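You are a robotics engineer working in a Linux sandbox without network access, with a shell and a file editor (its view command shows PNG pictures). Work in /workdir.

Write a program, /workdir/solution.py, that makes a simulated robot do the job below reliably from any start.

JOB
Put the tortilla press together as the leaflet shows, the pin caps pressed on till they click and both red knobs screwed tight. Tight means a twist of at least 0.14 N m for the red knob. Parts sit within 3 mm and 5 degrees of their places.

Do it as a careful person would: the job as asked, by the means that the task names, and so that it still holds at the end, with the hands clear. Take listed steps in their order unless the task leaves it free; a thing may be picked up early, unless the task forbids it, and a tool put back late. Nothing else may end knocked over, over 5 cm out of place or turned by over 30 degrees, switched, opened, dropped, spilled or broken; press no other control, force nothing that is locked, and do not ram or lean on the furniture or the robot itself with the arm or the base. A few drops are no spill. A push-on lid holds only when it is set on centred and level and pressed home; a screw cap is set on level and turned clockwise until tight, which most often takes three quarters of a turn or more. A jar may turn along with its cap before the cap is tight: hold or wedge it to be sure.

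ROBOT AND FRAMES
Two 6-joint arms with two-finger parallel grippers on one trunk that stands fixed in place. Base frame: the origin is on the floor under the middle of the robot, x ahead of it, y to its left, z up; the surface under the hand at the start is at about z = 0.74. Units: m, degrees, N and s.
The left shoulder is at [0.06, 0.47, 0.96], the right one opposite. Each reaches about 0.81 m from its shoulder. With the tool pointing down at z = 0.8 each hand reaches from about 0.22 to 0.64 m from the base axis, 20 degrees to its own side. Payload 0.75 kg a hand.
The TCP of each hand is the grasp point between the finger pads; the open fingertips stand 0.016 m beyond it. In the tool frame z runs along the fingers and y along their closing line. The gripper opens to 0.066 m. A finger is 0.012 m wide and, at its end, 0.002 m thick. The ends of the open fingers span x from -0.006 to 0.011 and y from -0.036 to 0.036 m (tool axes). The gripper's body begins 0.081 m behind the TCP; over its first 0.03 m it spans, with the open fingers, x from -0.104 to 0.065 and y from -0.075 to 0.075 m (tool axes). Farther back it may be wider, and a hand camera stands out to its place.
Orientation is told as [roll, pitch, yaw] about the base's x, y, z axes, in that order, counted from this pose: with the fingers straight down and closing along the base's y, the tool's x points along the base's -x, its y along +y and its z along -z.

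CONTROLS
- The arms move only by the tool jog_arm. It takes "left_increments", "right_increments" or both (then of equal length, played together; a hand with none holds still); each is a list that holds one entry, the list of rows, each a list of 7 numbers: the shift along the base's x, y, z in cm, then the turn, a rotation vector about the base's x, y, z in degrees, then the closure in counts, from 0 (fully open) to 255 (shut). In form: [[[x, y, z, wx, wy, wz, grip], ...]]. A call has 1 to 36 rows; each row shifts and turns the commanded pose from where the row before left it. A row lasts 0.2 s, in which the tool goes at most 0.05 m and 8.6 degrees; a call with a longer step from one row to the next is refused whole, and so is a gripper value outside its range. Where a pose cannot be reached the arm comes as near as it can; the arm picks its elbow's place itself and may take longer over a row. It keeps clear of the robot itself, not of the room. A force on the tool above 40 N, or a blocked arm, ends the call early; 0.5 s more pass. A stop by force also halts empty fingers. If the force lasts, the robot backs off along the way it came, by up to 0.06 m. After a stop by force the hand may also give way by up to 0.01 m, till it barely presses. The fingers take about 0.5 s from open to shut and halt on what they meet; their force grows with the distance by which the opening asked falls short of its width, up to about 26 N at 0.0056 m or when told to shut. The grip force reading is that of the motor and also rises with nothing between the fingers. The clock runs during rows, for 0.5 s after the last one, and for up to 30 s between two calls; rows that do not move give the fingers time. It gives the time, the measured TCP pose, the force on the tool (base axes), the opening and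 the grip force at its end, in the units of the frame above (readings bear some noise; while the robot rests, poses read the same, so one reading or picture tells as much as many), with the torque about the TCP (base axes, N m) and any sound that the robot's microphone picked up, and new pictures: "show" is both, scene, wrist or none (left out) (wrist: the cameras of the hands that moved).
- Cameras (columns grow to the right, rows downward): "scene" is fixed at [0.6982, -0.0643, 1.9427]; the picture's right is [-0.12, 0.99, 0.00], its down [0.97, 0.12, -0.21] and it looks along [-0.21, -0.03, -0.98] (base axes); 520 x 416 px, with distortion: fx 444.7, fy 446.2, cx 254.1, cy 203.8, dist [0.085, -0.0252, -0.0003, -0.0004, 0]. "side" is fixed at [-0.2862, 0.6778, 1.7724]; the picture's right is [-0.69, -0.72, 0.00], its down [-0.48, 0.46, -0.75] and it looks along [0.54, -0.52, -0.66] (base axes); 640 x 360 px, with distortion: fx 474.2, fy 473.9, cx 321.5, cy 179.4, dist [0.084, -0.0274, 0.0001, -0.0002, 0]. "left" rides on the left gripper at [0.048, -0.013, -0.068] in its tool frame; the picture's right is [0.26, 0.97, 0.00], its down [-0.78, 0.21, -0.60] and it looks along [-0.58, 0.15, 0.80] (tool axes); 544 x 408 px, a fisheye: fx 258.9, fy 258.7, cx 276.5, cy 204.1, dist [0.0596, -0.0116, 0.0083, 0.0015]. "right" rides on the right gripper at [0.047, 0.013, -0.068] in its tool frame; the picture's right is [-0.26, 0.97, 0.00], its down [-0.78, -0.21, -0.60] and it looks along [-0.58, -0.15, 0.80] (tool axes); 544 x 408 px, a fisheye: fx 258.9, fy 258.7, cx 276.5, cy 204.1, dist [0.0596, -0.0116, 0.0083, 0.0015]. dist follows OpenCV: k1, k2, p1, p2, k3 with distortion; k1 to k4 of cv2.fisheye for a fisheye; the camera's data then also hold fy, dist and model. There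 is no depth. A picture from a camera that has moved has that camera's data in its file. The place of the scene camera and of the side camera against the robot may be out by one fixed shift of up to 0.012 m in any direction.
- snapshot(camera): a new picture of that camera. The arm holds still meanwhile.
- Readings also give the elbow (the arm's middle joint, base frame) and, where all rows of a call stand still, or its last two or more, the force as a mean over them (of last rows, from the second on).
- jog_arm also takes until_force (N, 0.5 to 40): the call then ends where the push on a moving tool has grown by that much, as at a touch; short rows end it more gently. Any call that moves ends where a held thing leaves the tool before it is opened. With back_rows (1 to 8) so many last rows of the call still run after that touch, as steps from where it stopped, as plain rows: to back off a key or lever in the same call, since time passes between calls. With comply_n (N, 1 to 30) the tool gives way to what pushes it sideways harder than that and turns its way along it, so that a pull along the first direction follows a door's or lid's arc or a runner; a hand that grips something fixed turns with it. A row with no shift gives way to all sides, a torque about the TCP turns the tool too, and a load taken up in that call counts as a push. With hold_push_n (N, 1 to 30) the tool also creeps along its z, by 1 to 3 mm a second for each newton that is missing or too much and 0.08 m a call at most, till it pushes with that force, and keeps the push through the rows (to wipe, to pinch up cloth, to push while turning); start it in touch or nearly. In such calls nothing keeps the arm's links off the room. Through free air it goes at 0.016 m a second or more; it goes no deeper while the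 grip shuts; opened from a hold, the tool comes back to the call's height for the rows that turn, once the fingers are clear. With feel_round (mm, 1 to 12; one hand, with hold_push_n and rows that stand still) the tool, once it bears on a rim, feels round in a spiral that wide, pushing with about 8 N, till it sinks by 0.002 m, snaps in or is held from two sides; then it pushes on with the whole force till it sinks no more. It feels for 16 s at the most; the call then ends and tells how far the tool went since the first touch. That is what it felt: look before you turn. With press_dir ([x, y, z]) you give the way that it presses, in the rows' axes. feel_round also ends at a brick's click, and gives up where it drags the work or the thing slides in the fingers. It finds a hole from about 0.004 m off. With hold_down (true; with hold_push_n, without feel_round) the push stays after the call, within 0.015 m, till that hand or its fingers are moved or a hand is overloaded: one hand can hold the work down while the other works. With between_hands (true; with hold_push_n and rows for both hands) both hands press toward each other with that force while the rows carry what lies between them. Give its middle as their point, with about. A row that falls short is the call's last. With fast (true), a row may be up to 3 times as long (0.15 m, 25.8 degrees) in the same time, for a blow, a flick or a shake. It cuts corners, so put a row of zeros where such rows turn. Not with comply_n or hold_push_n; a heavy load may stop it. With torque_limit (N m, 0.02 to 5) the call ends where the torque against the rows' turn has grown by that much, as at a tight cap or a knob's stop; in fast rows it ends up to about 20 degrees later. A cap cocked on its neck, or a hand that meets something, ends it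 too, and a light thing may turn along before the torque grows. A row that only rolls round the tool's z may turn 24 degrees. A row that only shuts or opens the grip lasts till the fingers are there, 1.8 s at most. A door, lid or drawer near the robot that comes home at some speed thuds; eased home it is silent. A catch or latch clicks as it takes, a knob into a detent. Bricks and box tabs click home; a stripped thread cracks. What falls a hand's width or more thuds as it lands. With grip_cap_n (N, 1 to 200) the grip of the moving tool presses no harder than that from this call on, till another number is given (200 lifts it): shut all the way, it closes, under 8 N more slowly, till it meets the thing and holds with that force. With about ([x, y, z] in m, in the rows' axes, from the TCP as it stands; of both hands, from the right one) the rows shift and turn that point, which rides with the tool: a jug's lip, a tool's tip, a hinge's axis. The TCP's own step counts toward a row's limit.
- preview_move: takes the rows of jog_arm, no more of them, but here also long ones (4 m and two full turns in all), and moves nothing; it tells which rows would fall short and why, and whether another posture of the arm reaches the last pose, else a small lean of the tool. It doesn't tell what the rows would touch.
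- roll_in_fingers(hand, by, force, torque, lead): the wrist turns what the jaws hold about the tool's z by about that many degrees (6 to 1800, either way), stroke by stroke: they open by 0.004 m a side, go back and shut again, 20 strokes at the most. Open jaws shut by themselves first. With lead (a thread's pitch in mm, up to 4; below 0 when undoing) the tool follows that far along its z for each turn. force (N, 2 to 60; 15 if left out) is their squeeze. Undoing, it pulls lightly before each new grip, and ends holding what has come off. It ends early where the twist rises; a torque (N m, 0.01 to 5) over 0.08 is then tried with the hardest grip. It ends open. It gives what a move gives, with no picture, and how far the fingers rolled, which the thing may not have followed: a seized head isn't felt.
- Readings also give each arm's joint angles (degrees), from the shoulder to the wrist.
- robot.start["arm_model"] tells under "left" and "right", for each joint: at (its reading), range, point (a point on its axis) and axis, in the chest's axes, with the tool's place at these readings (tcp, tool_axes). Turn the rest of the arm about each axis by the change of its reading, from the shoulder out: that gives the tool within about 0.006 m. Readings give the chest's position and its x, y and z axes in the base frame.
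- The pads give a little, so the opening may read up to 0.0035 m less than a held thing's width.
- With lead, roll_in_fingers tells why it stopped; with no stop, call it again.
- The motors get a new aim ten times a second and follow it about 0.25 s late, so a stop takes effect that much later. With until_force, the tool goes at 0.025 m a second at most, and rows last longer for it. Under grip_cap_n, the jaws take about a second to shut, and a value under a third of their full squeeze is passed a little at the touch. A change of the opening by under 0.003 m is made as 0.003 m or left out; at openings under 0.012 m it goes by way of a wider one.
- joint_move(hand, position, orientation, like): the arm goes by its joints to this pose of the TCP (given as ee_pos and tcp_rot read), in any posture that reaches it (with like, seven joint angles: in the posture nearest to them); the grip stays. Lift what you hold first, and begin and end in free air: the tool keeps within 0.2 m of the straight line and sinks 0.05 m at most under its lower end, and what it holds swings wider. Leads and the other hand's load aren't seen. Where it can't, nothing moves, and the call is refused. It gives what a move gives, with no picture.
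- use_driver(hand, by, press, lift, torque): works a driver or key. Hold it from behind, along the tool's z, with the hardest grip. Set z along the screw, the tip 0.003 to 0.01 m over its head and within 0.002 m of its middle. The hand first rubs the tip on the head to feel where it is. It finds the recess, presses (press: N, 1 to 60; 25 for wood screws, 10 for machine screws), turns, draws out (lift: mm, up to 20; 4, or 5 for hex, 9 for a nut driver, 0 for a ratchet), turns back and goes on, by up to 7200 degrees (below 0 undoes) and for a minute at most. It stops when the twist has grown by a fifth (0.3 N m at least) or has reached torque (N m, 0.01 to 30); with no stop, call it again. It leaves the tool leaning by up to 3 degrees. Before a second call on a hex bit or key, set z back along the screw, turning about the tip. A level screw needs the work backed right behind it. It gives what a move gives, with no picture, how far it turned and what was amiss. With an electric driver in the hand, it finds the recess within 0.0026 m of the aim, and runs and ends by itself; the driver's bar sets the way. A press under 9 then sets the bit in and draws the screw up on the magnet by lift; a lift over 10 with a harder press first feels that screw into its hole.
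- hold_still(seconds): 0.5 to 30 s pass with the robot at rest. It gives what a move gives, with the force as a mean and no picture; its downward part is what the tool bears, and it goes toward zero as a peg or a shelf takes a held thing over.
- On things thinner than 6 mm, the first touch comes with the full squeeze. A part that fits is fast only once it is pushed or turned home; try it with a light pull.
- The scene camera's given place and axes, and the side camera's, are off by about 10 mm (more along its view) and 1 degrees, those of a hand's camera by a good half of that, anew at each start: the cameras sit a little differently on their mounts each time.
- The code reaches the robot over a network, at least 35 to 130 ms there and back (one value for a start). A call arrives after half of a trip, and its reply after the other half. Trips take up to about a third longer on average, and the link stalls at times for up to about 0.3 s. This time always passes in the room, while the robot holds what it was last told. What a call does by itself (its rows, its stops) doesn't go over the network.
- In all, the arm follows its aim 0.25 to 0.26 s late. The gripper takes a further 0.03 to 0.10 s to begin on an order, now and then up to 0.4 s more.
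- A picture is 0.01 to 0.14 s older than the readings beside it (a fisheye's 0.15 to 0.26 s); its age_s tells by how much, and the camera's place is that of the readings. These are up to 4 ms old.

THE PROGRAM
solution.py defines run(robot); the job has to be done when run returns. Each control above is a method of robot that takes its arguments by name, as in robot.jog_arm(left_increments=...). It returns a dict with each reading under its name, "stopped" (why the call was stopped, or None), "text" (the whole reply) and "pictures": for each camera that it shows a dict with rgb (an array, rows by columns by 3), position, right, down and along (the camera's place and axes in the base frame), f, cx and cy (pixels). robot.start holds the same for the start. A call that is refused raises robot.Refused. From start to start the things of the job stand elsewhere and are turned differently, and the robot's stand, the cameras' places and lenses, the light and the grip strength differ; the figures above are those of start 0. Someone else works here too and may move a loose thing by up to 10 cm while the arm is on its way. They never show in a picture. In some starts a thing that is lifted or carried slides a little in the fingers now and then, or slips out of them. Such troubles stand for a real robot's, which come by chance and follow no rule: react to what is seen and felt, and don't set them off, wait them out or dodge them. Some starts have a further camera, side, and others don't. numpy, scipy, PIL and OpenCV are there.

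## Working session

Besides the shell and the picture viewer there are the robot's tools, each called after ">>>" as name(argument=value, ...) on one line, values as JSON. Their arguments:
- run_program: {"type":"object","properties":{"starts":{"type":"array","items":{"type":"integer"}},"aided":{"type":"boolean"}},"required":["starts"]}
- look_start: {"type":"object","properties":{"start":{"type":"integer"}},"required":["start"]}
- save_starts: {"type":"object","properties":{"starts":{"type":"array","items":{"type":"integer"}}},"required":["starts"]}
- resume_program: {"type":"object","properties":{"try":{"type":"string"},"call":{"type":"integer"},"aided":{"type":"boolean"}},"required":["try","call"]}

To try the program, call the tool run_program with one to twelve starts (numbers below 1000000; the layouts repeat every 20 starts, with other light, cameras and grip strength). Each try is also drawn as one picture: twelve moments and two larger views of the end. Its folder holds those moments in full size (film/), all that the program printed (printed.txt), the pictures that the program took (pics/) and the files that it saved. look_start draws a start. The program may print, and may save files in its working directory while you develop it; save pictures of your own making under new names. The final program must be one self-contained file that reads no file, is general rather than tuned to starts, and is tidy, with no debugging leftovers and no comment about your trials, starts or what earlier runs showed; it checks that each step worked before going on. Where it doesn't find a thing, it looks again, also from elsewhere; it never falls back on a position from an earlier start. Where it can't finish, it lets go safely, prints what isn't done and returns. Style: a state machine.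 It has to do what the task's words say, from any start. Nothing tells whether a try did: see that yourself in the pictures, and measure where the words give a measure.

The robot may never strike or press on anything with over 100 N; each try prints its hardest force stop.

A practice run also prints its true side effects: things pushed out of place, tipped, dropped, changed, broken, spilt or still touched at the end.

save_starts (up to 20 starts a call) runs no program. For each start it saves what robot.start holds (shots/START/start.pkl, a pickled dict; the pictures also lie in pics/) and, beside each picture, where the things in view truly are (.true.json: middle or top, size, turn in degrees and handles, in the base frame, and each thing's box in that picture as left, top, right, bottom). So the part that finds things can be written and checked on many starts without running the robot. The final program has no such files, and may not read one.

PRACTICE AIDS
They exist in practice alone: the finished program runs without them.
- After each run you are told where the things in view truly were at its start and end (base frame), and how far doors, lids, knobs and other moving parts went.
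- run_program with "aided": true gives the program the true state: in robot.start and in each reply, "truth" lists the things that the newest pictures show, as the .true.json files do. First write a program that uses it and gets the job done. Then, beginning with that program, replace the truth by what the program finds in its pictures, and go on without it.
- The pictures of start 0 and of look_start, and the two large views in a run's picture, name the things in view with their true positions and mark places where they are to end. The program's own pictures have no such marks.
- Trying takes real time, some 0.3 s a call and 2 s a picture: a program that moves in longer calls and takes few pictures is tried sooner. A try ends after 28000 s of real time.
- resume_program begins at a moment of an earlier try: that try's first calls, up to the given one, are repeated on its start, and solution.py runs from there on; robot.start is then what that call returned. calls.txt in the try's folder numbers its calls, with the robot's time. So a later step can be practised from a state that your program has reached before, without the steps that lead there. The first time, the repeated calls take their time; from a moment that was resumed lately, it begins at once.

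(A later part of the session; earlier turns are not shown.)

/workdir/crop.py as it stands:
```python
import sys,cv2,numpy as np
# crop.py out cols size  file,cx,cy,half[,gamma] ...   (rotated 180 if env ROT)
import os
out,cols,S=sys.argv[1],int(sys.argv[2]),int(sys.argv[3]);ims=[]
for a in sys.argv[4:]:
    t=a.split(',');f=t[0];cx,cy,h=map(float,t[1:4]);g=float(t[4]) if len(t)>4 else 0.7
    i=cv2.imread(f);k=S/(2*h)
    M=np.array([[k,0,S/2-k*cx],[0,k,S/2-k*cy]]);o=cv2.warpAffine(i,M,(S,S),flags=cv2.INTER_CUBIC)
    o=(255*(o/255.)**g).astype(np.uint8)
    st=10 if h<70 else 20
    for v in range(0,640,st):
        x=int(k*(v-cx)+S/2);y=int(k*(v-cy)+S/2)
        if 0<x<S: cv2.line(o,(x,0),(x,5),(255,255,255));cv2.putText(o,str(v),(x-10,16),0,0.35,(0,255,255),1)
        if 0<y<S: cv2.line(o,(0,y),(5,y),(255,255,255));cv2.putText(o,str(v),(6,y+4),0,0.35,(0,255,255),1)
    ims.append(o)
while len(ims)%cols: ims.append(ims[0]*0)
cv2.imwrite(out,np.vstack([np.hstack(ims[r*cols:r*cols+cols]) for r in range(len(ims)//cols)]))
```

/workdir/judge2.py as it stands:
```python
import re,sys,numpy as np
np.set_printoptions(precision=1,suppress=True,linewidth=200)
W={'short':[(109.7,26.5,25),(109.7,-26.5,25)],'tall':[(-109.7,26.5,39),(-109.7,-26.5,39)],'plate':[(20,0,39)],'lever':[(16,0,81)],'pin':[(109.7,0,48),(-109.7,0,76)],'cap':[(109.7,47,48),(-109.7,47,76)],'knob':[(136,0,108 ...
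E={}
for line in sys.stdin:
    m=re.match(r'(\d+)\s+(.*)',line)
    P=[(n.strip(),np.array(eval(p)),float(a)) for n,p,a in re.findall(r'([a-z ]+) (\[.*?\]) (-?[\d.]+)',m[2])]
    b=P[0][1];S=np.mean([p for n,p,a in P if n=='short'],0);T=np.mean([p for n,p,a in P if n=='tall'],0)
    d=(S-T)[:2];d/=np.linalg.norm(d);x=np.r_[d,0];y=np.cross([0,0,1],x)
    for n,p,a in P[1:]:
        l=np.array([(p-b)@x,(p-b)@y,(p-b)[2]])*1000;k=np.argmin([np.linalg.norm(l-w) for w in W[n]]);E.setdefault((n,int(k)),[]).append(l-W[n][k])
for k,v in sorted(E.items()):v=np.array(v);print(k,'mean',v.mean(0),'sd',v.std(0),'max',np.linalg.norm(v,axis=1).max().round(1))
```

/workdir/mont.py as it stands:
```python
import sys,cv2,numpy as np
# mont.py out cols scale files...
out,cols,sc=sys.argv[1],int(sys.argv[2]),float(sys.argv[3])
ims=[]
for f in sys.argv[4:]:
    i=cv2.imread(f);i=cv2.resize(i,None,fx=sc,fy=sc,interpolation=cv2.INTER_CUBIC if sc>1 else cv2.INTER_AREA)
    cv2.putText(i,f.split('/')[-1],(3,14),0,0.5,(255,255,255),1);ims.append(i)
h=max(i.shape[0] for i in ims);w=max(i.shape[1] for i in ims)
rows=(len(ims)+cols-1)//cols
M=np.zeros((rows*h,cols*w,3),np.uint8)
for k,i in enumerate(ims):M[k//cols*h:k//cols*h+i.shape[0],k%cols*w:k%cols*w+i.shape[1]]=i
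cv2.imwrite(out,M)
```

>>> run_program(starts=[84,86,88,89,90,92,93,95,97,99])

```text
start 84: the program ran to its end; ended at 1974 s after 1142 calls; force stops 0; side effects: none; picture: runs/037_start84/film.png
truly, at the start (base frame, m): press base middle [0.549, -0.09, 0.756], turned -91.0 degrees; short upright middle [0.345, -0.269, 0.781], turned -36.0 degrees; tall upright middle [0.572, 0.091, 0.795], turned 179.0 degrees; short upright middle [0.299, -0.366, 0.781], turned 88.0 degrees; tall upright middle [0.638, 0.123, 0.795], turned -88.0 degrees; pressing plate middle [0.648, -0.454, 0.763], turned -142.0 degrees; press lever middle [0.657, 0.303, 0.759], turned -90.0 degrees; hinge pin middle [0.512, 0.33, 0.761], turned -116.0 degrees; hinge pin middle [0.488, 0.28, 0.761], turned -116.0 degrees; red knob middle [0.384, 0.001, 0.758], turned 31.0 degrees; red knob middle [0.496, 0.108, 0.758], turned -133.0 degrees; pin cap middle [0.405, -0.429, 0.751], turned -59.0 degrees; pin cap middle [0.449, -0.504, 0.751], turned -103.0 degrees; pin rest middle [0.502, 0.304, 0.751], turned -116.0 degrees
truly, at the end (base frame, m): press base middle [0.381, 0.011, 0.756], turned -177.0 degrees; short upright middle [0.272, -0.021, 0.781], turned 3.0 degrees; tall upright middle [0.489, 0.042, 0.795], turned -177.0 degrees; short upright middle [0.27, 0.032, 0.781], turned -178.0 degrees; tall upright middle [0.491, -0.01, 0.795], turned -177.0 degrees; pressing plate middle [0.361, 0.01, 0.795], turned -178.0 degrees; press lever middle [0.363, 0.008, 0.837], turned -177.0 degrees; hinge pin middle [0.271, 0.007, 0.804], turned -178.0 degrees; hinge pin middle [0.488, 0.017, 0.832], turned -177.0 degrees; red knob middle [0.243,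 0.002, 0.864], turned 99.0 degrees; red knob middle [0.433, 0.072, 0.808], turned 45.0 degrees; pin cap middle [0.273, -0.04, 0.804], turned -178.0 degrees; pin cap middle [0.491, -0.03, 0.832], turned -177.0 degrees; pin rest middle [0.502, 0.304, 0.751], turned -116.0 degrees
Setback: the knob isn't where it was.
The press is put together.

start 86: the program ran to its end; ended at 1858 s after 1116 calls; force stops 0; side effects: none; picture: runs/037_start86/film.png
truly, at the start (base frame, m): press base middle [0.397, -0.067, 0.756], turned -3.0 degrees; short upright middle [0.505, -0.543, 0.781], turned 127.0 degrees; tall upright middle [0.593, 0.009, 0.795], turned 19.0 degrees; short upright middle [0.573, -0.1, 0.781], turned -122.0 degrees; tall upright middle [0.638, -0.054, 0.795], turned 76.0 degrees; pressing plate middle [0.566, -0.33, 0.763], turned -172.0 degrees; press lever middle [0.653, 0.361, 0.759], turned 92.0 degrees; hinge pin middle [0.46, 0.344, 0.761], turned -73.0 degrees; hinge pin middle [0.477, 0.291, 0.761], turned -73.0 degrees; red knob middle [0.417, -0.328, 0.758], turned -176.0 degrees; red knob middle [0.399, 0.112, 0.758], turned -9.0 degrees; pin cap middle [0.326, -0.358, 0.751], turned -122.0 degrees; pin cap middle [0.369, -0.335, 0.751], turned -119.0 degrees; pin rest middle [0.471, 0.318, 0.751], turned -73.0 degrees
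truly, at the end (base frame, m): press base middle [0.383, -0.029, 0.756], turned 2.0 degrees; short upright middle [0.272, -0.007, 0.781], turned -178.0 degrees; tall upright middle [0.492, 0.001, 0.795], turned 2.0 degrees; short upright middle [0.274, -0.059, 0.781], turned -178.0 degrees; tall upright middle [0.494, -0.051, 0.795], turned -178.0 degrees; pressing plate middle [0.363, -0.028, 0.795], turned -177.0 degrees; press lever middle [0.366, -0.031, 0.837], turned -178.0 degrees; hinge pin middle [0.492, -0.024, 0.832], turned -178.0 degrees; hinge pin middle [0.273, -0.032, 0.804], turned -178.0 degrees; red knob middle [0.247, -0.034, 0.864], turned 77.0 degrees; red knob middle [0.435, 0.033, 0.808], turned -74.0 degrees; pin cap middle [0.494, -0.071, 0.832], turned -178.0 degrees; pin cap middle [0.275, -0.079, 0.803], turned -178.0 degrees; pin rest middle [0.471, 0.319, 0.751], turned -72.0 degrees
Setback: can't make out the tall.
The press is put together.

start 88: the program ran to its end; ended at 1789 s after 1009 calls; force stops 0; side effects: none; picture: runs/037_start88/film.png
truly, at the start (base frame, m): press base middle [0.494, -0.098, 0.756], turned -75.0 degrees; short upright middle [0.288, -0.103, 0.781], turned -160.0 degrees; tall upright middle [0.471, 0.089, 0.795], turned -153.0 degrees; short upright middle [0.323, -0.309, 0.781], turned -139.0 degrees; tall upright middle [0.547, 0.209, 0.795], turned -118.0 degrees; pressing plate middle [0.64, -0.458, 0.763], turned 33.0 degrees; press lever middle [0.658, 0.233, 0.759], turned 91.0 degrees; hinge pin middle [0.481, 0.352, 0.761], turned -115.0 degrees; hinge pin middle [0.457, 0.302, 0.761], turned -115.0 degrees; red knob middle [0.451, -0.328, 0.758], turned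 39.0 degrees; red knob middle [0.337, 0.264, 0.758], turned -112.0 degrees; pin cap middle [0.411, -0.398, 0.751], turned -95.0 degrees; pin cap middle [0.371, -0.487, 0.751], turned -95.0 degrees; pin rest middle [0.471, 0.326, 0.751], turned -115.0 degrees
truly, at the end (base frame, m): press base middle [0.385, -0.035, 0.756], turned 158.0 degrees; short upright middle [0.273, -0.017, 0.781], turned 159.0 degrees; tall upright middle [0.497, -0.053, 0.795], turned 158.0 degrees; short upright middle [0.291, 0.032, 0.781], turned 158.0 degrees; tall upright middle [0.478, -0.102, 0.795], turned 158.0 degrees; pressing plate middle [0.366, -0.027, 0.795], turned 158.0 degrees; press lever middle [0.37, -0.029, 0.837], turned 157.0 degrees; hinge pin middle [0.283, 0.008, 0.804], turned 159.0 degrees; hinge pin middle [0.432, 0.524, 0.748], turned -40.0 degrees; red knob middle [0.451, -0.328, 0.758], turned 39.0 degrees; red knob middle [0.337, 0.264, 0.758], turned -112.0 degrees; pin cap middle [0.266, -0.036, 0.803], turned 159.0 degrees; pin cap middle [0.371, -0.487, 0.751], turned -95.0 degrees; pin rest middle [0.471, 0.326, 0.751], turned -116.0 degrees
Setback: the lever's pin won't go through.
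Setback: the lever's pin won't go through.
Not done: lever's pin, lever's cap, plate's knob, lever's knob.

start 89: the program ran to its end; ended at 1905 s after 1121 calls; force stops 0; side effects: none; picture: runs/037_start89/film.png
truly, at the start (base frame, m): press base middle [0.486, -0.05, 0.756], turned -91.0 degrees; short upright middle [0.317, -0.332, 0.781], turned 143.0 degrees; tall upright middle [0.409, 0.128, 0.795], turned -83.0 degrees; short upright middle [0.322, -0.16, 0.781], turned 137.0 degrees; tall upright middle [0.354, -0.033, 0.795], turned 138.0 degrees; pressing plate middle [0.644, -0.453, 0.763], turned 20.0 degrees; press lever middle [0.649, 0.255, 0.759], turned -98.0 degrees; hinge pin middle [0.358, 0.296, 0.761], turned -70.0 degrees; hinge pin middle [0.377, 0.243, 0.761], turned -70.0 degrees; red knob middle [0.434, -0.246, 0.758], turned 57.0 degrees; red knob middle [0.515, 0.135, 0.758], turned -111.0 degrees; pin cap middle [0.459, -0.384, 0.751], turned -57.0 degrees; pin cap middle [0.34, -0.492, 0.751], turned -61.0 degrees; pin rest middle [0.37, 0.27, 0.751], turned -70.0 degrees
truly, at the end (base frame, m): press base middle [0.372, 0.011, 0.756], turned -172.0 degrees; short upright middle [0.259, 0.023, 0.781], turned -172.0 degrees; tall upright middle [0.484, 0.0, 0.795], turned 8.0 degrees; short upright middle [0.266, -0.029, 0.781], turned 8.0 degrees; tall upright middle [0.477, 0.052, 0.795], turned 8.0 degrees; pressing plate middle [0.353, 0.01, 0.795], turned -173.0 degrees; press lever middle [0.355, 0.009, 0.837], turned -173.0 degrees; hinge pin middle [0.48, 0.027, 0.832], turned -172.0 degrees; hinge pin middle [0.263, -0.001, 0.804], turned -172.0 degrees; red knob middle [0.237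, -0.006, 0.864], turned -178.0 degrees; red knob middle [0.419, 0.077, 0.808], turned -6.0 degrees; pin cap middle [0.486, -0.019, 0.832], turned -172.0 degrees; pin cap middle [0.269, -0.048, 0.804], turned -172.0 degrees; pin rest middle [0.369, 0.271, 0.751], turned -70.0 degrees
The press is put together.

start 90: the program ran to its end; ended at 1682 s after 975 calls; force stops 0; side effects: none; picture: runs/037_start90/film.png
truly, at the start (base frame, m): press base middle [0.492, -0.005, 0.756], turned -88.0 degrees; short upright middle [0.54, -0.186, 0.781], turned 170.0 degrees; tall upright middle [0.291, -0.017, 0.795], turned -113.0 degrees; short upright middle [0.29, -0.069, 0.781], turned 161.0 degrees; tall upright middle [0.569, 0.288, 0.795], turned 146.0 degrees; pressing plate middle [0.619, -0.445, 0.763], turned -154.0 degrees; press lever middle [0.632, 0.18, 0.759], turned -94.0 degrees; hinge pin middle [0.426, 0.302, 0.761], turned -91.0 degrees; hinge pin middle [0.425, 0.246, 0.761], turned -91.0 degrees; red knob middle [0.481, -0.266, 0.758], turned -164.0 degrees; red knob middle [0.363, 0.146, 0.758], turned -179.0 degrees; pin cap middle [0.399, -0.361, 0.751], turned -130.0 degrees; pin cap middle [0.401, -0.44, 0.751], turned -113.0 degrees; pin rest middle [0.428, 0.274, 0.751], turned -91.0 degrees
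truly, at the end (base frame, m): press base middle [0.37, -0.01, 0.756], turned -177.0 degrees; short upright middle [0.262, -0.041, 0.781], turned -177.0 degrees; tall upright middle [0.481, -0.031, 0.795], turned -178.0 degrees; short upright middle [0.259, 0.011, 0.781], turned 2.0 degrees; tall upright middle [0.479, 0.022, 0.795], turned 3.0 degrees; pressing plate middle [0.35, -0.01, 0.795], turned -178.0 degrees; press lever middle [0.354, -0.011, 0.837], turned -178.0 degrees; hinge pin middle [0.48, -0.004, 0.832], turned -178.0 degrees; hinge pin middle [0.26, -0.014, 0.804], turned -177.0 degrees; red knob middle [0.235, -0.016, 0.864], turned -131.0 degrees; red knob middle [0.423, 0.051, 0.808], turned 176.0 degrees; pin cap middle [0.263, -0.061, 0.803], turned -177.0 degrees; pin cap middle [0.482, -0.051, 0.832], turned -178.0 degrees; pin rest middle [0.428, 0.275, 0.751], turned -92.0 degrees
Setback: no hand can get the short.
The press is put together.

start 92: the program ran to its end; ended at 1866 s after 1161 calls; force stops 0; side effects: none; picture: runs/037_start92/film.png
truly, at the start (base frame, m): press base middle [0.439, -0.037, 0.756], turned 10.0 degrees; short upright middle [0.421, -0.184, 0.781], turned -11.0 degrees; tall upright middle [0.635, 0.081, 0.795], turned -27.0 degrees; short upright middle [0.43, -0.291, 0.781], turned 179.0 degrees; tall upright middle [0.618, 0.297, 0.795], turned -180.0 degrees; pressing plate middle [0.629, -0.506, 0.763], turned -24.0 degrees; press lever middle [0.611, 0.188, 0.759], turned 180.0 degrees; hinge pin middle [0.463, 0.336, 0.761], turned -66.0 degrees; hinge pin middle [0.486, 0.285, 0.761], turned -66.0 degrees; red knob middle [0.62, -0.234, 0.758], turned -106.0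 degrees; red knob middle [0.386, 0.123, 0.758], turned 68.0 degrees; pin cap middle [0.481, -0.341, 0.751], turned -60.0 degrees; pin cap middle [0.367, -0.489, 0.751], turned -103.0 degrees; pin rest middle [0.477, 0.311, 0.751], turned -66.0 degrees
truly, at the end (base frame, m): press base middle [0.371, -0.002, 0.756], turned 2.0 degrees; short upright middle [0.26, 0.021, 0.781], turned 2.0 degrees; tall upright middle [0.482, -0.024, 0.795], turned -178.0 degrees; short upright middle [0.262, -0.031, 0.781], turned 2.0 degrees; tall upright middle [0.481, 0.028, 0.795], turned -178.0 degrees; pressing plate middle [0.351, -0.001, 0.795], turned -178.0 degrees; press lever middle [0.355, -0.003, 0.837], turned -178.0 degrees; hinge pin middle [0.481, 0.003, 0.832], turned -178.0 degrees; hinge pin middle [0.261, -0.004, 0.804], turned -178.0 degrees; red knob middle [0.236, -0.007, 0.864], turned -59.0 degrees; red knob middle [0.424, 0.059, 0.808], turned 73.0 degrees; pin cap middle [0.482, -0.044, 0.832], turned -178.0 degrees; pin cap middle [0.263, -0.051, 0.804], turned -178.0 degrees; pin rest middle [0.477, 0.312, 0.751], turned -66.0 degrees
Setback: the cap isn't where it was.
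The press is put together.

start 93: the program ran to its end; ended at 1835 s after 1102 calls; force stops 0; side effects: none; picture: runs/037_start93/film.png
truly, at the start (base frame, m): press base middle [0.499, -0.113, 0.756], turned -93.0 degrees; short upright middle [0.655, -0.151, 0.781], turned -6.0 degrees; tall upright middle [0.5, 0.158, 0.795], turned -104.0 degrees; short upright middle [0.352, -0.3, 0.781], turned 109.0 degrees; tall upright middle [0.317, -0.063, 0.795], turned -78.0 degrees; pressing plate middle [0.648, -0.445, 0.763], turned -83.0 degrees; press lever middle [0.705, 0.248, 0.759], turned 171.0 degrees; hinge pin middle [0.402, 0.294, 0.761], turned -51.0 degrees; hinge pin middle [0.437, 0.25, 0.761], turned -51.0 degrees; red knob middle [0.285, -0.386, 0.758], turned 158.0 degrees; red knob middle [0.357, 0.05, 0.758], turned 21.0 degrees; pin cap middle [0.346, -0.433, 0.751], turned -52.0 degrees; pin cap middle [0.484, -0.476, 0.751], turned -125.0 degrees; pin rest middle [0.421, 0.274, 0.751], turned -51.0 degrees
truly, at the end (base frame, m): press base middle [0.382, 0.003, 0.756], turned -177.0 degrees; short upright middle [0.271, 0.023, 0.781], turned 3.0 degrees; tall upright middle [0.49, 0.036, 0.795], turned -177.0 degrees; short upright middle [0.274, -0.029, 0.781], turned -177.0 degrees; tall upright middle [0.493, -0.017, 0.795], turned 3.0 degrees; pressing plate middle [0.363, 0.002, 0.795], turned -178.0 degrees; press lever middle [0.366, 0.002, 0.837], turned -178.0 degrees; hinge pin middle [0.272, -0.001, 0.804], turned -177.0 degrees; hinge pin middle [0.491, 0.01, 0.832], turned -177.0 degrees; red knob middle [0.246, -0.003, 0.864], turned -154.0 degrees; red knob middle [0.435, 0.063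, 0.808], turned -178.0 degrees; pin cap middle [0.275, -0.048, 0.803], turned -177.0 degrees; pin cap middle [0.494, -0.037, 0.832], turned -177.0 degrees; pin rest middle [0.421, 0.274, 0.751], turned -51.0 degrees
The press is put together.

start 95: the program ran to its end; ended at 1565 s after 955 calls; force stops 0; side effects: none; picture: runs/037_start95/film.png
truly, at the start (base frame, m): press base middle [0.442, -0.102, 0.756], turned 94.0 degrees; short upright middle [0.626, -0.171, 0.781], turned -34.0 degrees; tall upright middle [0.56, 0.07, 0.795], turned -100.0 degrees; short upright middle [0.627, -0.079, 0.781], turned -59.0 degrees; tall upright middle [0.627, 0.07, 0.795], turned -143.0 degrees; pressing plate middle [0.671, -0.47, 0.763], turned -47.0 degrees; press lever middle [0.688, 0.274, 0.759], turned 158.0 degrees; hinge pin middle [0.45, 0.328, 0.761], turned -87.0 degrees; hinge pin middle [0.452, 0.272, 0.761], turned -87.0 degrees; red knob middle [0.554, -0.295, 0.758], turned 166.0 degrees; red knob middle [0.238, 0.116, 0.758], turned 96.0 degrees; pin cap middle [0.273, -0.344, 0.751], turned -127.0 degrees; pin cap middle [0.342, -0.421, 0.751], turned -51.0 degrees; pin rest middle [0.454, 0.301, 0.751], turned -87.0 degrees
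truly, at the end (base frame, m): press base middle [0.373, 0.008, 0.756], turned 2.0 degrees; short upright middle [0.264, -0.021, 0.781], turned 2.0 degrees; tall upright middle [0.482, 0.038, 0.795], turned -178.0 degrees; short upright middle [0.262, 0.031, 0.781], turned -179.0 degrees; tall upright middle [0.484, -0.014, 0.795], turned -178.0 degrees; pressing plate middle [0.354, 0.008, 0.795], turned -179.0 degrees; press lever middle [0.356, 0.008, 0.837], turned -178.0 degrees; hinge pin middle [0.482, 0.014, 0.832], turned -178.0 degrees; hinge pin middle [0.263, 0.006, 0.804], turned -178.0 degrees; red knob middle [0.237, 0.004, 0.864], turned -127.0 degrees; red knob middle [0.428, 0.067, 0.808], turned 124.0 degrees; pin cap middle [0.265, -0.041, 0.803], turned -178.0 degrees; pin cap middle [0.484, -0.033, 0.832], turned -178.0 degrees; pin rest middle [0.454, 0.301, 0.751], turned -88.0 degrees
The press is put together.

start 97: the program ran to its end; ended at 1813 s after 1072 calls; force stops 0; side effects: none; picture: runs/037_start97/film.png
truly, at the start (base frame, m): press base middle [0.485, -0.016, 0.756], turned -93.0 degrees; short upright middle [0.354, -0.179, 0.781], turned 6.0 degrees; tall upright middle [0.34, -0.048, 0.795], turned 114.0 degrees; short upright middle [0.604, -0.246, 0.781], turned 121.0 degrees; tall upright middle [0.203, 0.117, 0.795], turned 95.0 degrees; pressing plate middle [0.679, -0.468, 0.763], turned -63.0 degrees; press lever middle [0.635, 0.117, 0.759], turned 91.0 degrees; hinge pin middle [0.449, 0.317, 0.761], turned -60.0 degrees; hinge pin middle [0.477, 0.269, 0.761], turned -60.0 degrees; red knob middle [0.342, -0.384, 0.758], turned -156.0 degrees; red knob middle [0.572,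 0.207, 0.758], turned 19.0 degrees; pin cap middle [0.443, -0.304, 0.751], turned -73.0 degrees; pin cap middle [0.422, -0.357, 0.751], turned -109.0 degrees; pin rest middle [0.465, 0.294, 0.751], turned -60.0 degrees
truly, at the end (base frame, m): press base middle [0.389, -0.025, 0.756], turned 2.0 degrees; short upright middle [0.279, -0.055, 0.781], turned -178.0 degrees; tall upright middle [0.498, 0.004, 0.795], turned 2.0 degrees; short upright middle [0.278, -0.003, 0.781], turned -178.0 degrees; tall upright middle [0.5, -0.048, 0.795], turned -179.0 degrees; pressing plate middle [0.368, -0.026, 0.795], turned -179.0 degrees; press lever middle [0.373, -0.026, 0.837], turned -179.0 degrees; hinge pin middle [0.499, -0.021, 0.832], turned -179.0 degrees; hinge pin middle [0.278, -0.028, 0.804], turned -179.0 degrees; red knob middle [0.253, -0.028, 0.864], turned -22.0 degrees; red knob middle [0.442, 0.034, 0.808], turned -111.0 degrees; pin cap middle [0.5, -0.068, 0.832], turned -178.0 degrees; pin cap middle [0.279, -0.075, 0.804], turned -179.0 degrees; pin rest middle [0.466, 0.293, 0.751], turned -59.0 degrees
Setback: the base isn't where it was.
Setback: stopped in row 23 (right hand): the held thing left the tool; the commanded pose is now the measured one.
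The press is put together.

start 99: the program ran to its end; ended at 1741 s after 1032 calls; force stops 0; side effects: none; picture: runs/037_start99/film.png
truly, at the start (base frame, m): press base middle [0.444, -0.039, 0.756], turned -63.0 degrees; short upright middle [0.476, -0.276, 0.781], turned -80.0 degrees; tall upright middle [0.732, 0.153, 0.795], turned 23.0 degrees; short upright middle [0.646, 0.084, 0.781], turned -148.0 degrees; tall upright middle [0.301, 0.343, 0.795], turned -12.0 degrees; pressing plate middle [0.595, -0.448, 0.763], turned -174.0 degrees; press lever middle [0.613, 0.311, 0.759], turned -90.0 degrees; hinge pin middle [0.519, 0.279, 0.761], turned -81.0 degrees; hinge pin middle [0.527, 0.224, 0.761], turned -81.0 degrees; red knob middle [0.352, -0.526, 0.758], turned -92.0 degrees; red knob middle [0.36, 0.189, 0.758], turned 122.0 degrees; pin cap middle [0.351, -0.388, 0.751], turned -106.0 degrees; pin cap middle [0.332, -0.467, 0.751], turned -95.0 degrees
truly, at the end (base frame, m): press base middle [0.375, -0.002, 0.756], turned 1.0 degrees; short upright middle [0.266, -0.03, 0.781], turned 1.0 degrees; tall upright middle [0.485, -0.025, 0.795], turned 2.0 degrees; short upright middle [0.265, 0.021, 0.781], turned -179.0 degrees; tall upright middle [0.484, 0.027, 0.795], turned -178.0 degrees; pressing plate middle [0.356, -0.002, 0.795], turned -178.0 degrees; press lever middle [0.358, -0.002, 0.837], turned -178.0 degrees; hinge pin middle [0.484, 0.003, 0.832], turned -178.0 degrees; hinge pin middle [0.265, -0.003, 0.804], turned -179.0 degrees; red knob middle [0.238, -0.006, 0.864], turned -35.0 degrees; red knob middle [0.429, 0.058, 0.808], turned 78.0 degrees; pin cap middle [0.485, -0.044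, 0.832], turned -178.0 degrees; pin cap middle [0.267, -0.05, 0.804], turned -179.0 degrees; pin rest middle [0.525, 0.253, 0.751], turned -82.0 degrees
The press is put together.
```

```bash
cd /workdir && cat > ends037.txt <<'EOF'
84 base [0.381,0.011,0.756] -177; short [0.272,-0.021,0.781] 3; tall [0.489,0.042,0.795] -177; short [0.27,0.032,0.781] -178; tall [0.491,-0.01,0.795] -177; plate [0.361,0.01,0.795] -178; lever [0.363,0.008,0.837] -177; pin [0.271,0.007,0.804] -178; pin [0.488,0.017,0.832] -177; knob [0.243,0.002,0.864] 0; knob [0.433,0.072,0.808] 0; cap [0.273,-0.04,0.804] -178; cap [0.491,-0.03,0.832] -177
86 base [0.383,-0.029,0.756] 2; short [0.272,-0.007,0.781] -178; tall [0.492,0.001,0.795] 2; short [0.274,-0.059,0.781] -178; tall [0.494,-0.051,0.795] -178; plate [0.363,-0.028,0.795] -177; lever [0.366,-0.031,0.837] -178; pin [0.492,-0.024,0.832] -178; pin [0.273,-0.032,0.804] -178; knob [0.247,-0.034,0.864] 0; knob [0.435,0.033,0.808] 0; cap [0.494,-0.071,0.832] -178; cap [0.275,-0.079,0.803] -178
89 base [0.372,0.011,0.756] -172; short [0.259,0.023,0.781] -172; tall [0.484,0.0,0.795] 8; short [0.266,-0.029,0.781] 8; tall [0.477,0.052,0.795] 8; plate [0.353,0.01,0.795] -173; lever [0.355,0.009,0.837] -173; pin [0.48,0.027,0.832] -172; pin [0.263,-0.001,0.804] -172; knob [0.237,-0.006,0.864] 0; knob [0.419,0.077,0.808] 0; cap [0.486,-0.019,0.832] -172; cap [0.269,-0.048,0.804] -172
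90 base [0.37,-0.01,0.756] -177; short [0.262,-0.041,0.781] -177; tall [0.481,-0.031,0.795] -178; short [0.259,0.011,0.781] 2; tall [0.479,0.022,0.795] 3; plate [0.35,-0.01,0.795] -178; lever [0.354,-0.011,0.837] -178; pin [0.48,-0.004,0.832] -178; pin [0.26,-0.014,0.804] -177; knob [0.235,-0.016,0.864] 0; knob [0.423,0.051,0.808] 0; cap [0.263,-0.061,0.803] -177; cap [0.482,-0.051,0.832] -178
92 base [0.371,-0.002,0.756] 2; short [0.26,0.021,0.781] 2; tall [0.482,-0.024,0.795] -178; short [0.262,-0.031,0.781] 2; tall [0.481,0.028,0.795] -178; plate [0.351,-0.001,0.795] -178; lever [0.355,-0.003,0.837] -178; pin [0.481,0.003,0.832] -178; pin [0.261,-0.004,0.804] -178; knob [0.236,-0.007,0.864] 0; knob [0.424,0.059,0.808] 0; cap [0.482,-0.044,0.832] -178; cap [0.263,-0.051,0.804] -178
93 base [0.382,0.003,0.756] -177; short [0.271,0.023,0.781] 3; tall [0.49,0.036,0.795] -177; short [0.274,-0.029,0.781] -177; tall [0.493,-0.017,0.795] 3; plate [0.363,0.002,0.795] -178; lever [0.366,0.002,0.837] -178; pin [0.272,-0.001,0.804] -177; pin [0.491,0.01,0.832] -177; knob [0.246,-0.003,0.864] 0; knob [0.435,0.063,0.808] 0; cap [0.275,-0.048,0.803] -177; cap [0.494,-0.037,0.832] -177
95 base [0.373,0.008,0.756] 2; short [0.264,-0.021,0.781] 2; tall [0.482,0.038,0.795] -178; short [0.262,0.031,0.781] -179; tall [0.484,-0.014,0.795] -178; plate [0.354,0.008,0.795] -179; lever [0.356,0.008,0.837] -178; pin [0.482,0.014,0.832] -178; pin [0.263,0.006,0.804] -178; knob [0.237,0.004,0.864] 0; knob [0.428,0.067,0.808] 0; cap [0.265,-0.041,0.803] -178; cap [0.484,-0.033,0.832] -178
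97 base [0.389,-0.025,0.756] 2; short [0.279,-0.055,0.781] -178; tall [0.498,0.004,0.795] 2; short [0.278,-0.003,0.781] -178; tall [0.5,-0.048,0.795] -179; plate [0.368,-0.026,0.795] -179; lever [0.373,-0.026,0.837] -179; pin [0.499,-0.021,0.832] -179; pin [0.278,-0.028,0.804] -179; knob [0.253,-0.028,0.864] 0; knob [0.442,0.034,0.808] 0; cap [0.5,-0.068,0.832] -178; cap [0.279,-0.075,0.804] -179
99 base [0.375,-0.002,0.756] 1; short [0.266,-0.03,0.781] 1; tall [0.485,-0.025,0.795] 2; short [0.265,0.021,0.781] -179; tall [0.484,0.027,0.795] -178; plate [0.356,-0.002,0.795] -178; lever [0.358,-0.002,0.837] -178; pin [0.484,0.003,0.832] -178; pin [0.265,-0.003,0.804] -179; knob [0.238,-0.006,0.864] 0; knob [0.429,0.058,0.808] 0; cap [0.485,-0.044,0.832] -178; cap [0.267,-0.05,0.804] -179
EOF
python3 judge2.py < ends037.txt; cat runs/037_start88/printed.txt; ls runs/037_start88; ls runs/037_start88/pics | grep png | tr '\n' ' ' | sed 's/.png//g; s/_left/l/g; s/_right/r/g; s/_scene/s/g' | tail -c 2200
```

```text
('cap', 0) mean [ 0.2 -1.4 -0.4] sd [0.7 0.5 0.5] max 2.4
('cap', 1) mean [ 0.4 -1.3 -0. ] sd [0.6 0.7 0. ] max 2.5
('knob', 0) mean [ 0.2 -0.1 -0. ] sd [0.9 1.2 0. ] max 3.3
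('knob', 1) mean [ 0.1 -0.4  0. ] sd [0.8 1.  0. ] max 2.4
('lever', 0) mean [ 0.7  0.4 -0. ] sd [0.7 0.8 0. ] max 3.0
('pin', 0) mean [ 0.4 -1.5  0. ] sd [0.4 0.6 0. ] max 2.5
('pin', 1) mean [ 0.5 -1.3 -0. ] sd [0.9 0.7 0. ] max 2.7
('plate', 0) mean [-0.3 -0.7  0. ] sd [0.7 0.7 0. ] max 1.8
('short', 0) mean [ 0.3 -0.6  0. ] sd [0.4 0.5 0. ] max 1.2
('short', 1) mean [0.3 0.3 0. ] sd [0.3 0.4 0. ] max 1.1
('tall', 0) mean [-0.1 -0.5  0. ] sd [0.4 0.4 0. ] max 1.1
('tall', 1) mean [-0.2  0.2  0. ] sd [0.4 0.4 0. ] max 1.2
Setback: the lever's pin won't go through.
Setback: the lever's pin won't go through.
Not done: lever's pin, lever's cap, plate's knob, lever's knob.
calls.txt
film
film.png
pics
printed.txt
solution.py
359l 359r 362l 362r 364l 364r 370l 370r 376l 376r 378l 378r 379l 379r 383l 383r 393r 394l 394r 398s 400l 402l 410l 410r 412l 412r 413l 413r 417l 417r 419l 419r 421l 421r 423l 423r 425l 425r 427l 427r 429l 429r 431l 431r 433l 433r 435l 435r 437l 437r 439l 439r 441l 441r 443l 443r 445l 445r 450l 453s 455r 457r 463l 465l 470l 470r 472l 472r 474l 474r 478l 478r 485l 485r 491l 491r 495r 497l 497r 499l 499r 503l 507s 510l 510r 511l 511r 514s 516l 518l 529l 531s 533l 535l 540l 544l 546s 549l 549r 550l 550r 553s 555l 557l 564l 566s 568l 570l 579l 579r 582l 582r 583l 583r 585l 585r 587l 587r 590l 590r 591l 591r 593l 593r 598l 599l 599r 602s 604l 606l 612l 612r 614l 614r 615l 615r 617l 617r 620l 620r 622l 622r 624l 624r 626l 626r 628l 628r 630l 630r 633l 633r 635l 635r 638l 638r 640l 640r 642l 642r 645l 645r 647l 647r 649l 649r 651l 651r 653l 653r 655l 655r 658l 658r 660l 660r 662l 662r 664l 664r 666l 666r 668l 668r 670l 670r 673l 673r 675l 675r 677l 677r 679l 679r 681l 681r 683l 683r 686l 686r 688l 688r 691l 692s 696l 699l 704l 706s 709l 709r 710l 710r 713s 715l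 717l 721l 721r 726l 726r 731l 732l 732r 735s 737l 739l 748l 748r 750l 750r 751l 751r 753l 753r 756l 756r 758l 758r 760l 760r 762l 762r 764l 764r 766l 766r 769l 769r 771l 771r 773l 773r 775l 775r 778l 778r 781l 781r 783l 783r 785l 785r 787l 787r 789l 789r 791l 791r 794l 794r 796l 796r 798l 798r 800l 800r 802l 802r 804l 804r 806l 806r 809l 809r 811l 811r 813l 813r 815l 815r 817l 817r 819l 819r 821l 821r 823l 823r 825l 825r 827l 827r 829l 829r 831l 831r 833l 833r 836l 836r 839l 840s 842l 843s 845l 846s 848l 849s 853l 855l 860l 862s 863s 865l 865r 867l 867r 869l 869r 871l 871r 873l 873r 875l 875r 878s 879s 881l 881r 883l 883r 885l 885r 887l 887r 889l 889r 891l 891r 894s 895s 897l 897r 899l 899r 901l 901r 903l 903r 905l 905r 907l 907r 910s 911s 913l 913r 915l 915r 917l 917r 919l 919r 921l 921r 923l 923r 926s 927s 929l 929r 931l 931r 933l 933r 935l 935r 937l 937r 939l 939r 942s 945s 947l 947r 949l 949r 951l 951r 953l 953r 955l 955r 957l 957r 960s 961s 963l 963r 965l 965r 967l 967r 969l 969r 971l 971r 973l 973r 976s 977s 979l 979r 981l 981r 983l 983r 985l 985r 987l 987r 989l 989r 992s 993s 995l 995r 997l 997r 999l 999r 
```

View /workdir/runs/037_start88/film.png

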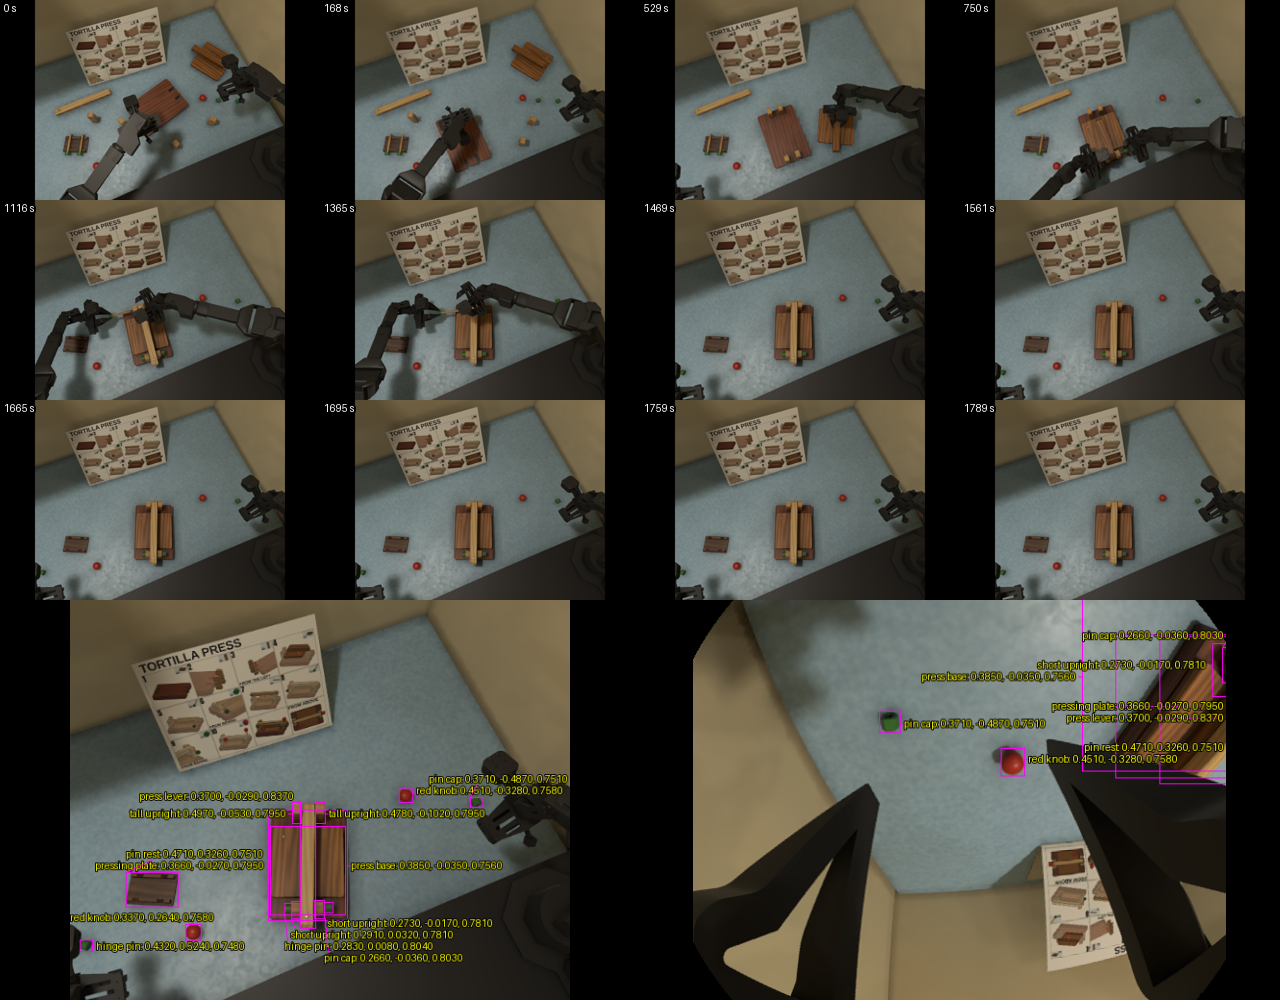

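```bash
cd /workdir && P=runs/037_start88/pics; python3 mont.py v/a.png 4 0.8 $P/617_right.png $P/630_right.png $P/640_right.png $P/686_right.png $P/640_left.png $P/686_left.png $P/771_right.png $P/833_right.png $P/833_left.png $P/855_left.png $P/860_left.png $P/862_scene.png; sed -n '612,692p' runs/037_start88/calls.txt | awk '{printf "%s:%s ",$1,$2}'
```

```text
612:1075.0 613:1076.3 614:1077.1 615:1078.6 616:1079.5 617:1081.0 618:1081.8 619:1083.3 620:1084.2 621:1085.7 622:1086.5 623:1088.0 624:1088.9 625:1090.4 626:1091.2 627:1092.7 628:1094.0 629:1094.9 630:1096.3 631:1097.2 632:1098.7 633:1099.5 634:1101.0 635:1102.1 636:1103.6 637:1104.5 638:1106.0 639:1106.8 640:1108.3 641:1109.1 642:1110.6 643:1111.5 644:1113.0 645:1114.6 646:1115.4 647:1115.6 648:1120.7 649:1129.7 650:1134.1 651:1135.0 652:1136.5 653:1137.3 654:1138.2 655:1139.7 656:1141.0 657:1142.4 658:1144.5 659:1145.3 660:1150.5 661:1150.6 662:1155.2 663:1159.6 664:1160.5 665:1161.6 666:1166.1 667:1170.4 668:1170.5 669:1178.6 670:1179.5 671:1181.0 672:1181.9 673:1183.7 674:1185.1 675:1192.0 676:1192.9 677:1193.9 678:1194.8 679:1195.6 680:1196.6 681:1197.5 682:1198.8 683:1200.1 684:1201.5 685:1203.6 686:1204.4 687:1205.4 688:1213.5 689:1220.0 690:1220.1 691:1224.6 692:1225.5 
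```

View /workdir/v/a.png

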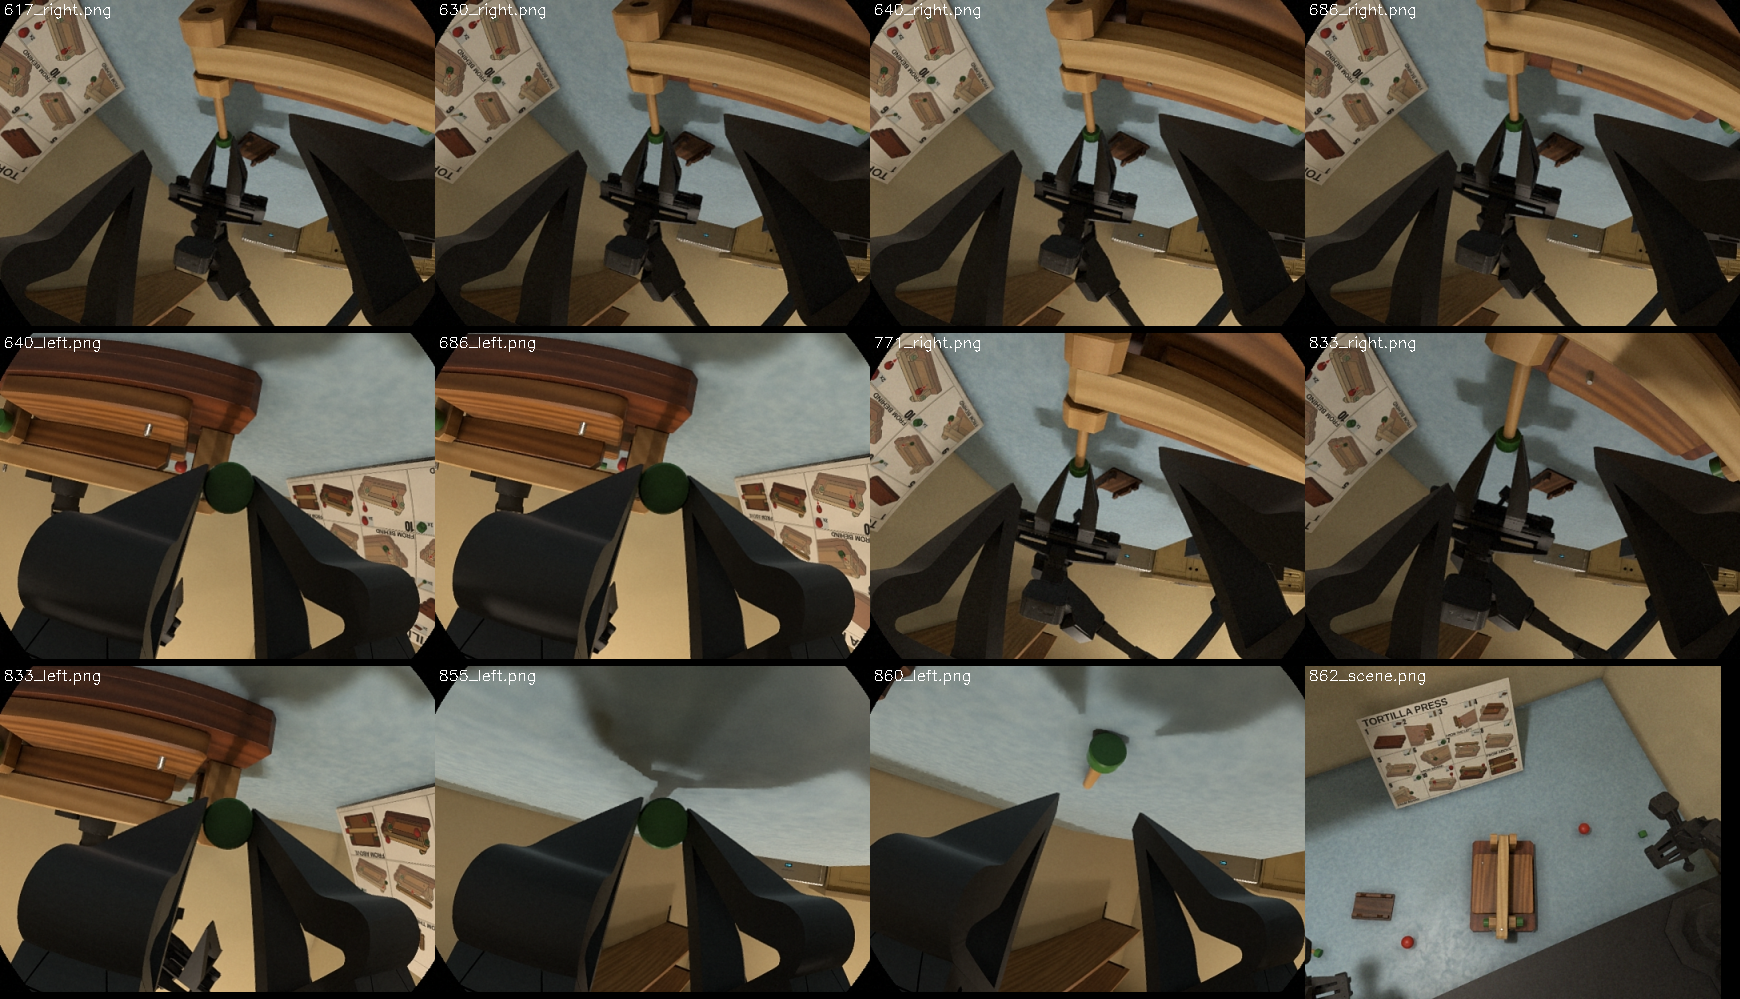

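```bash
cd /workdir && P=runs/037_start88/pics; python3 crop.py v/a.png 4 420 $P/599_right.png,272,204,200 $P/615_right.png,270,100,85 $P/640_right.png,270,100,85 $P/686_right.png,270,90,85 $P/710_left.png,272,204,200 $P/710_right.png,272,204,200 $P/753_right.png,270,100,100 $P/762_right.png,270,100,100 $P/771_right.png,270,100,100 $P/781_right.png,270,100,100 $P/800_right.png,270,100,100 $P/817_right.png,270,100,100
```

```text
(no output)
```

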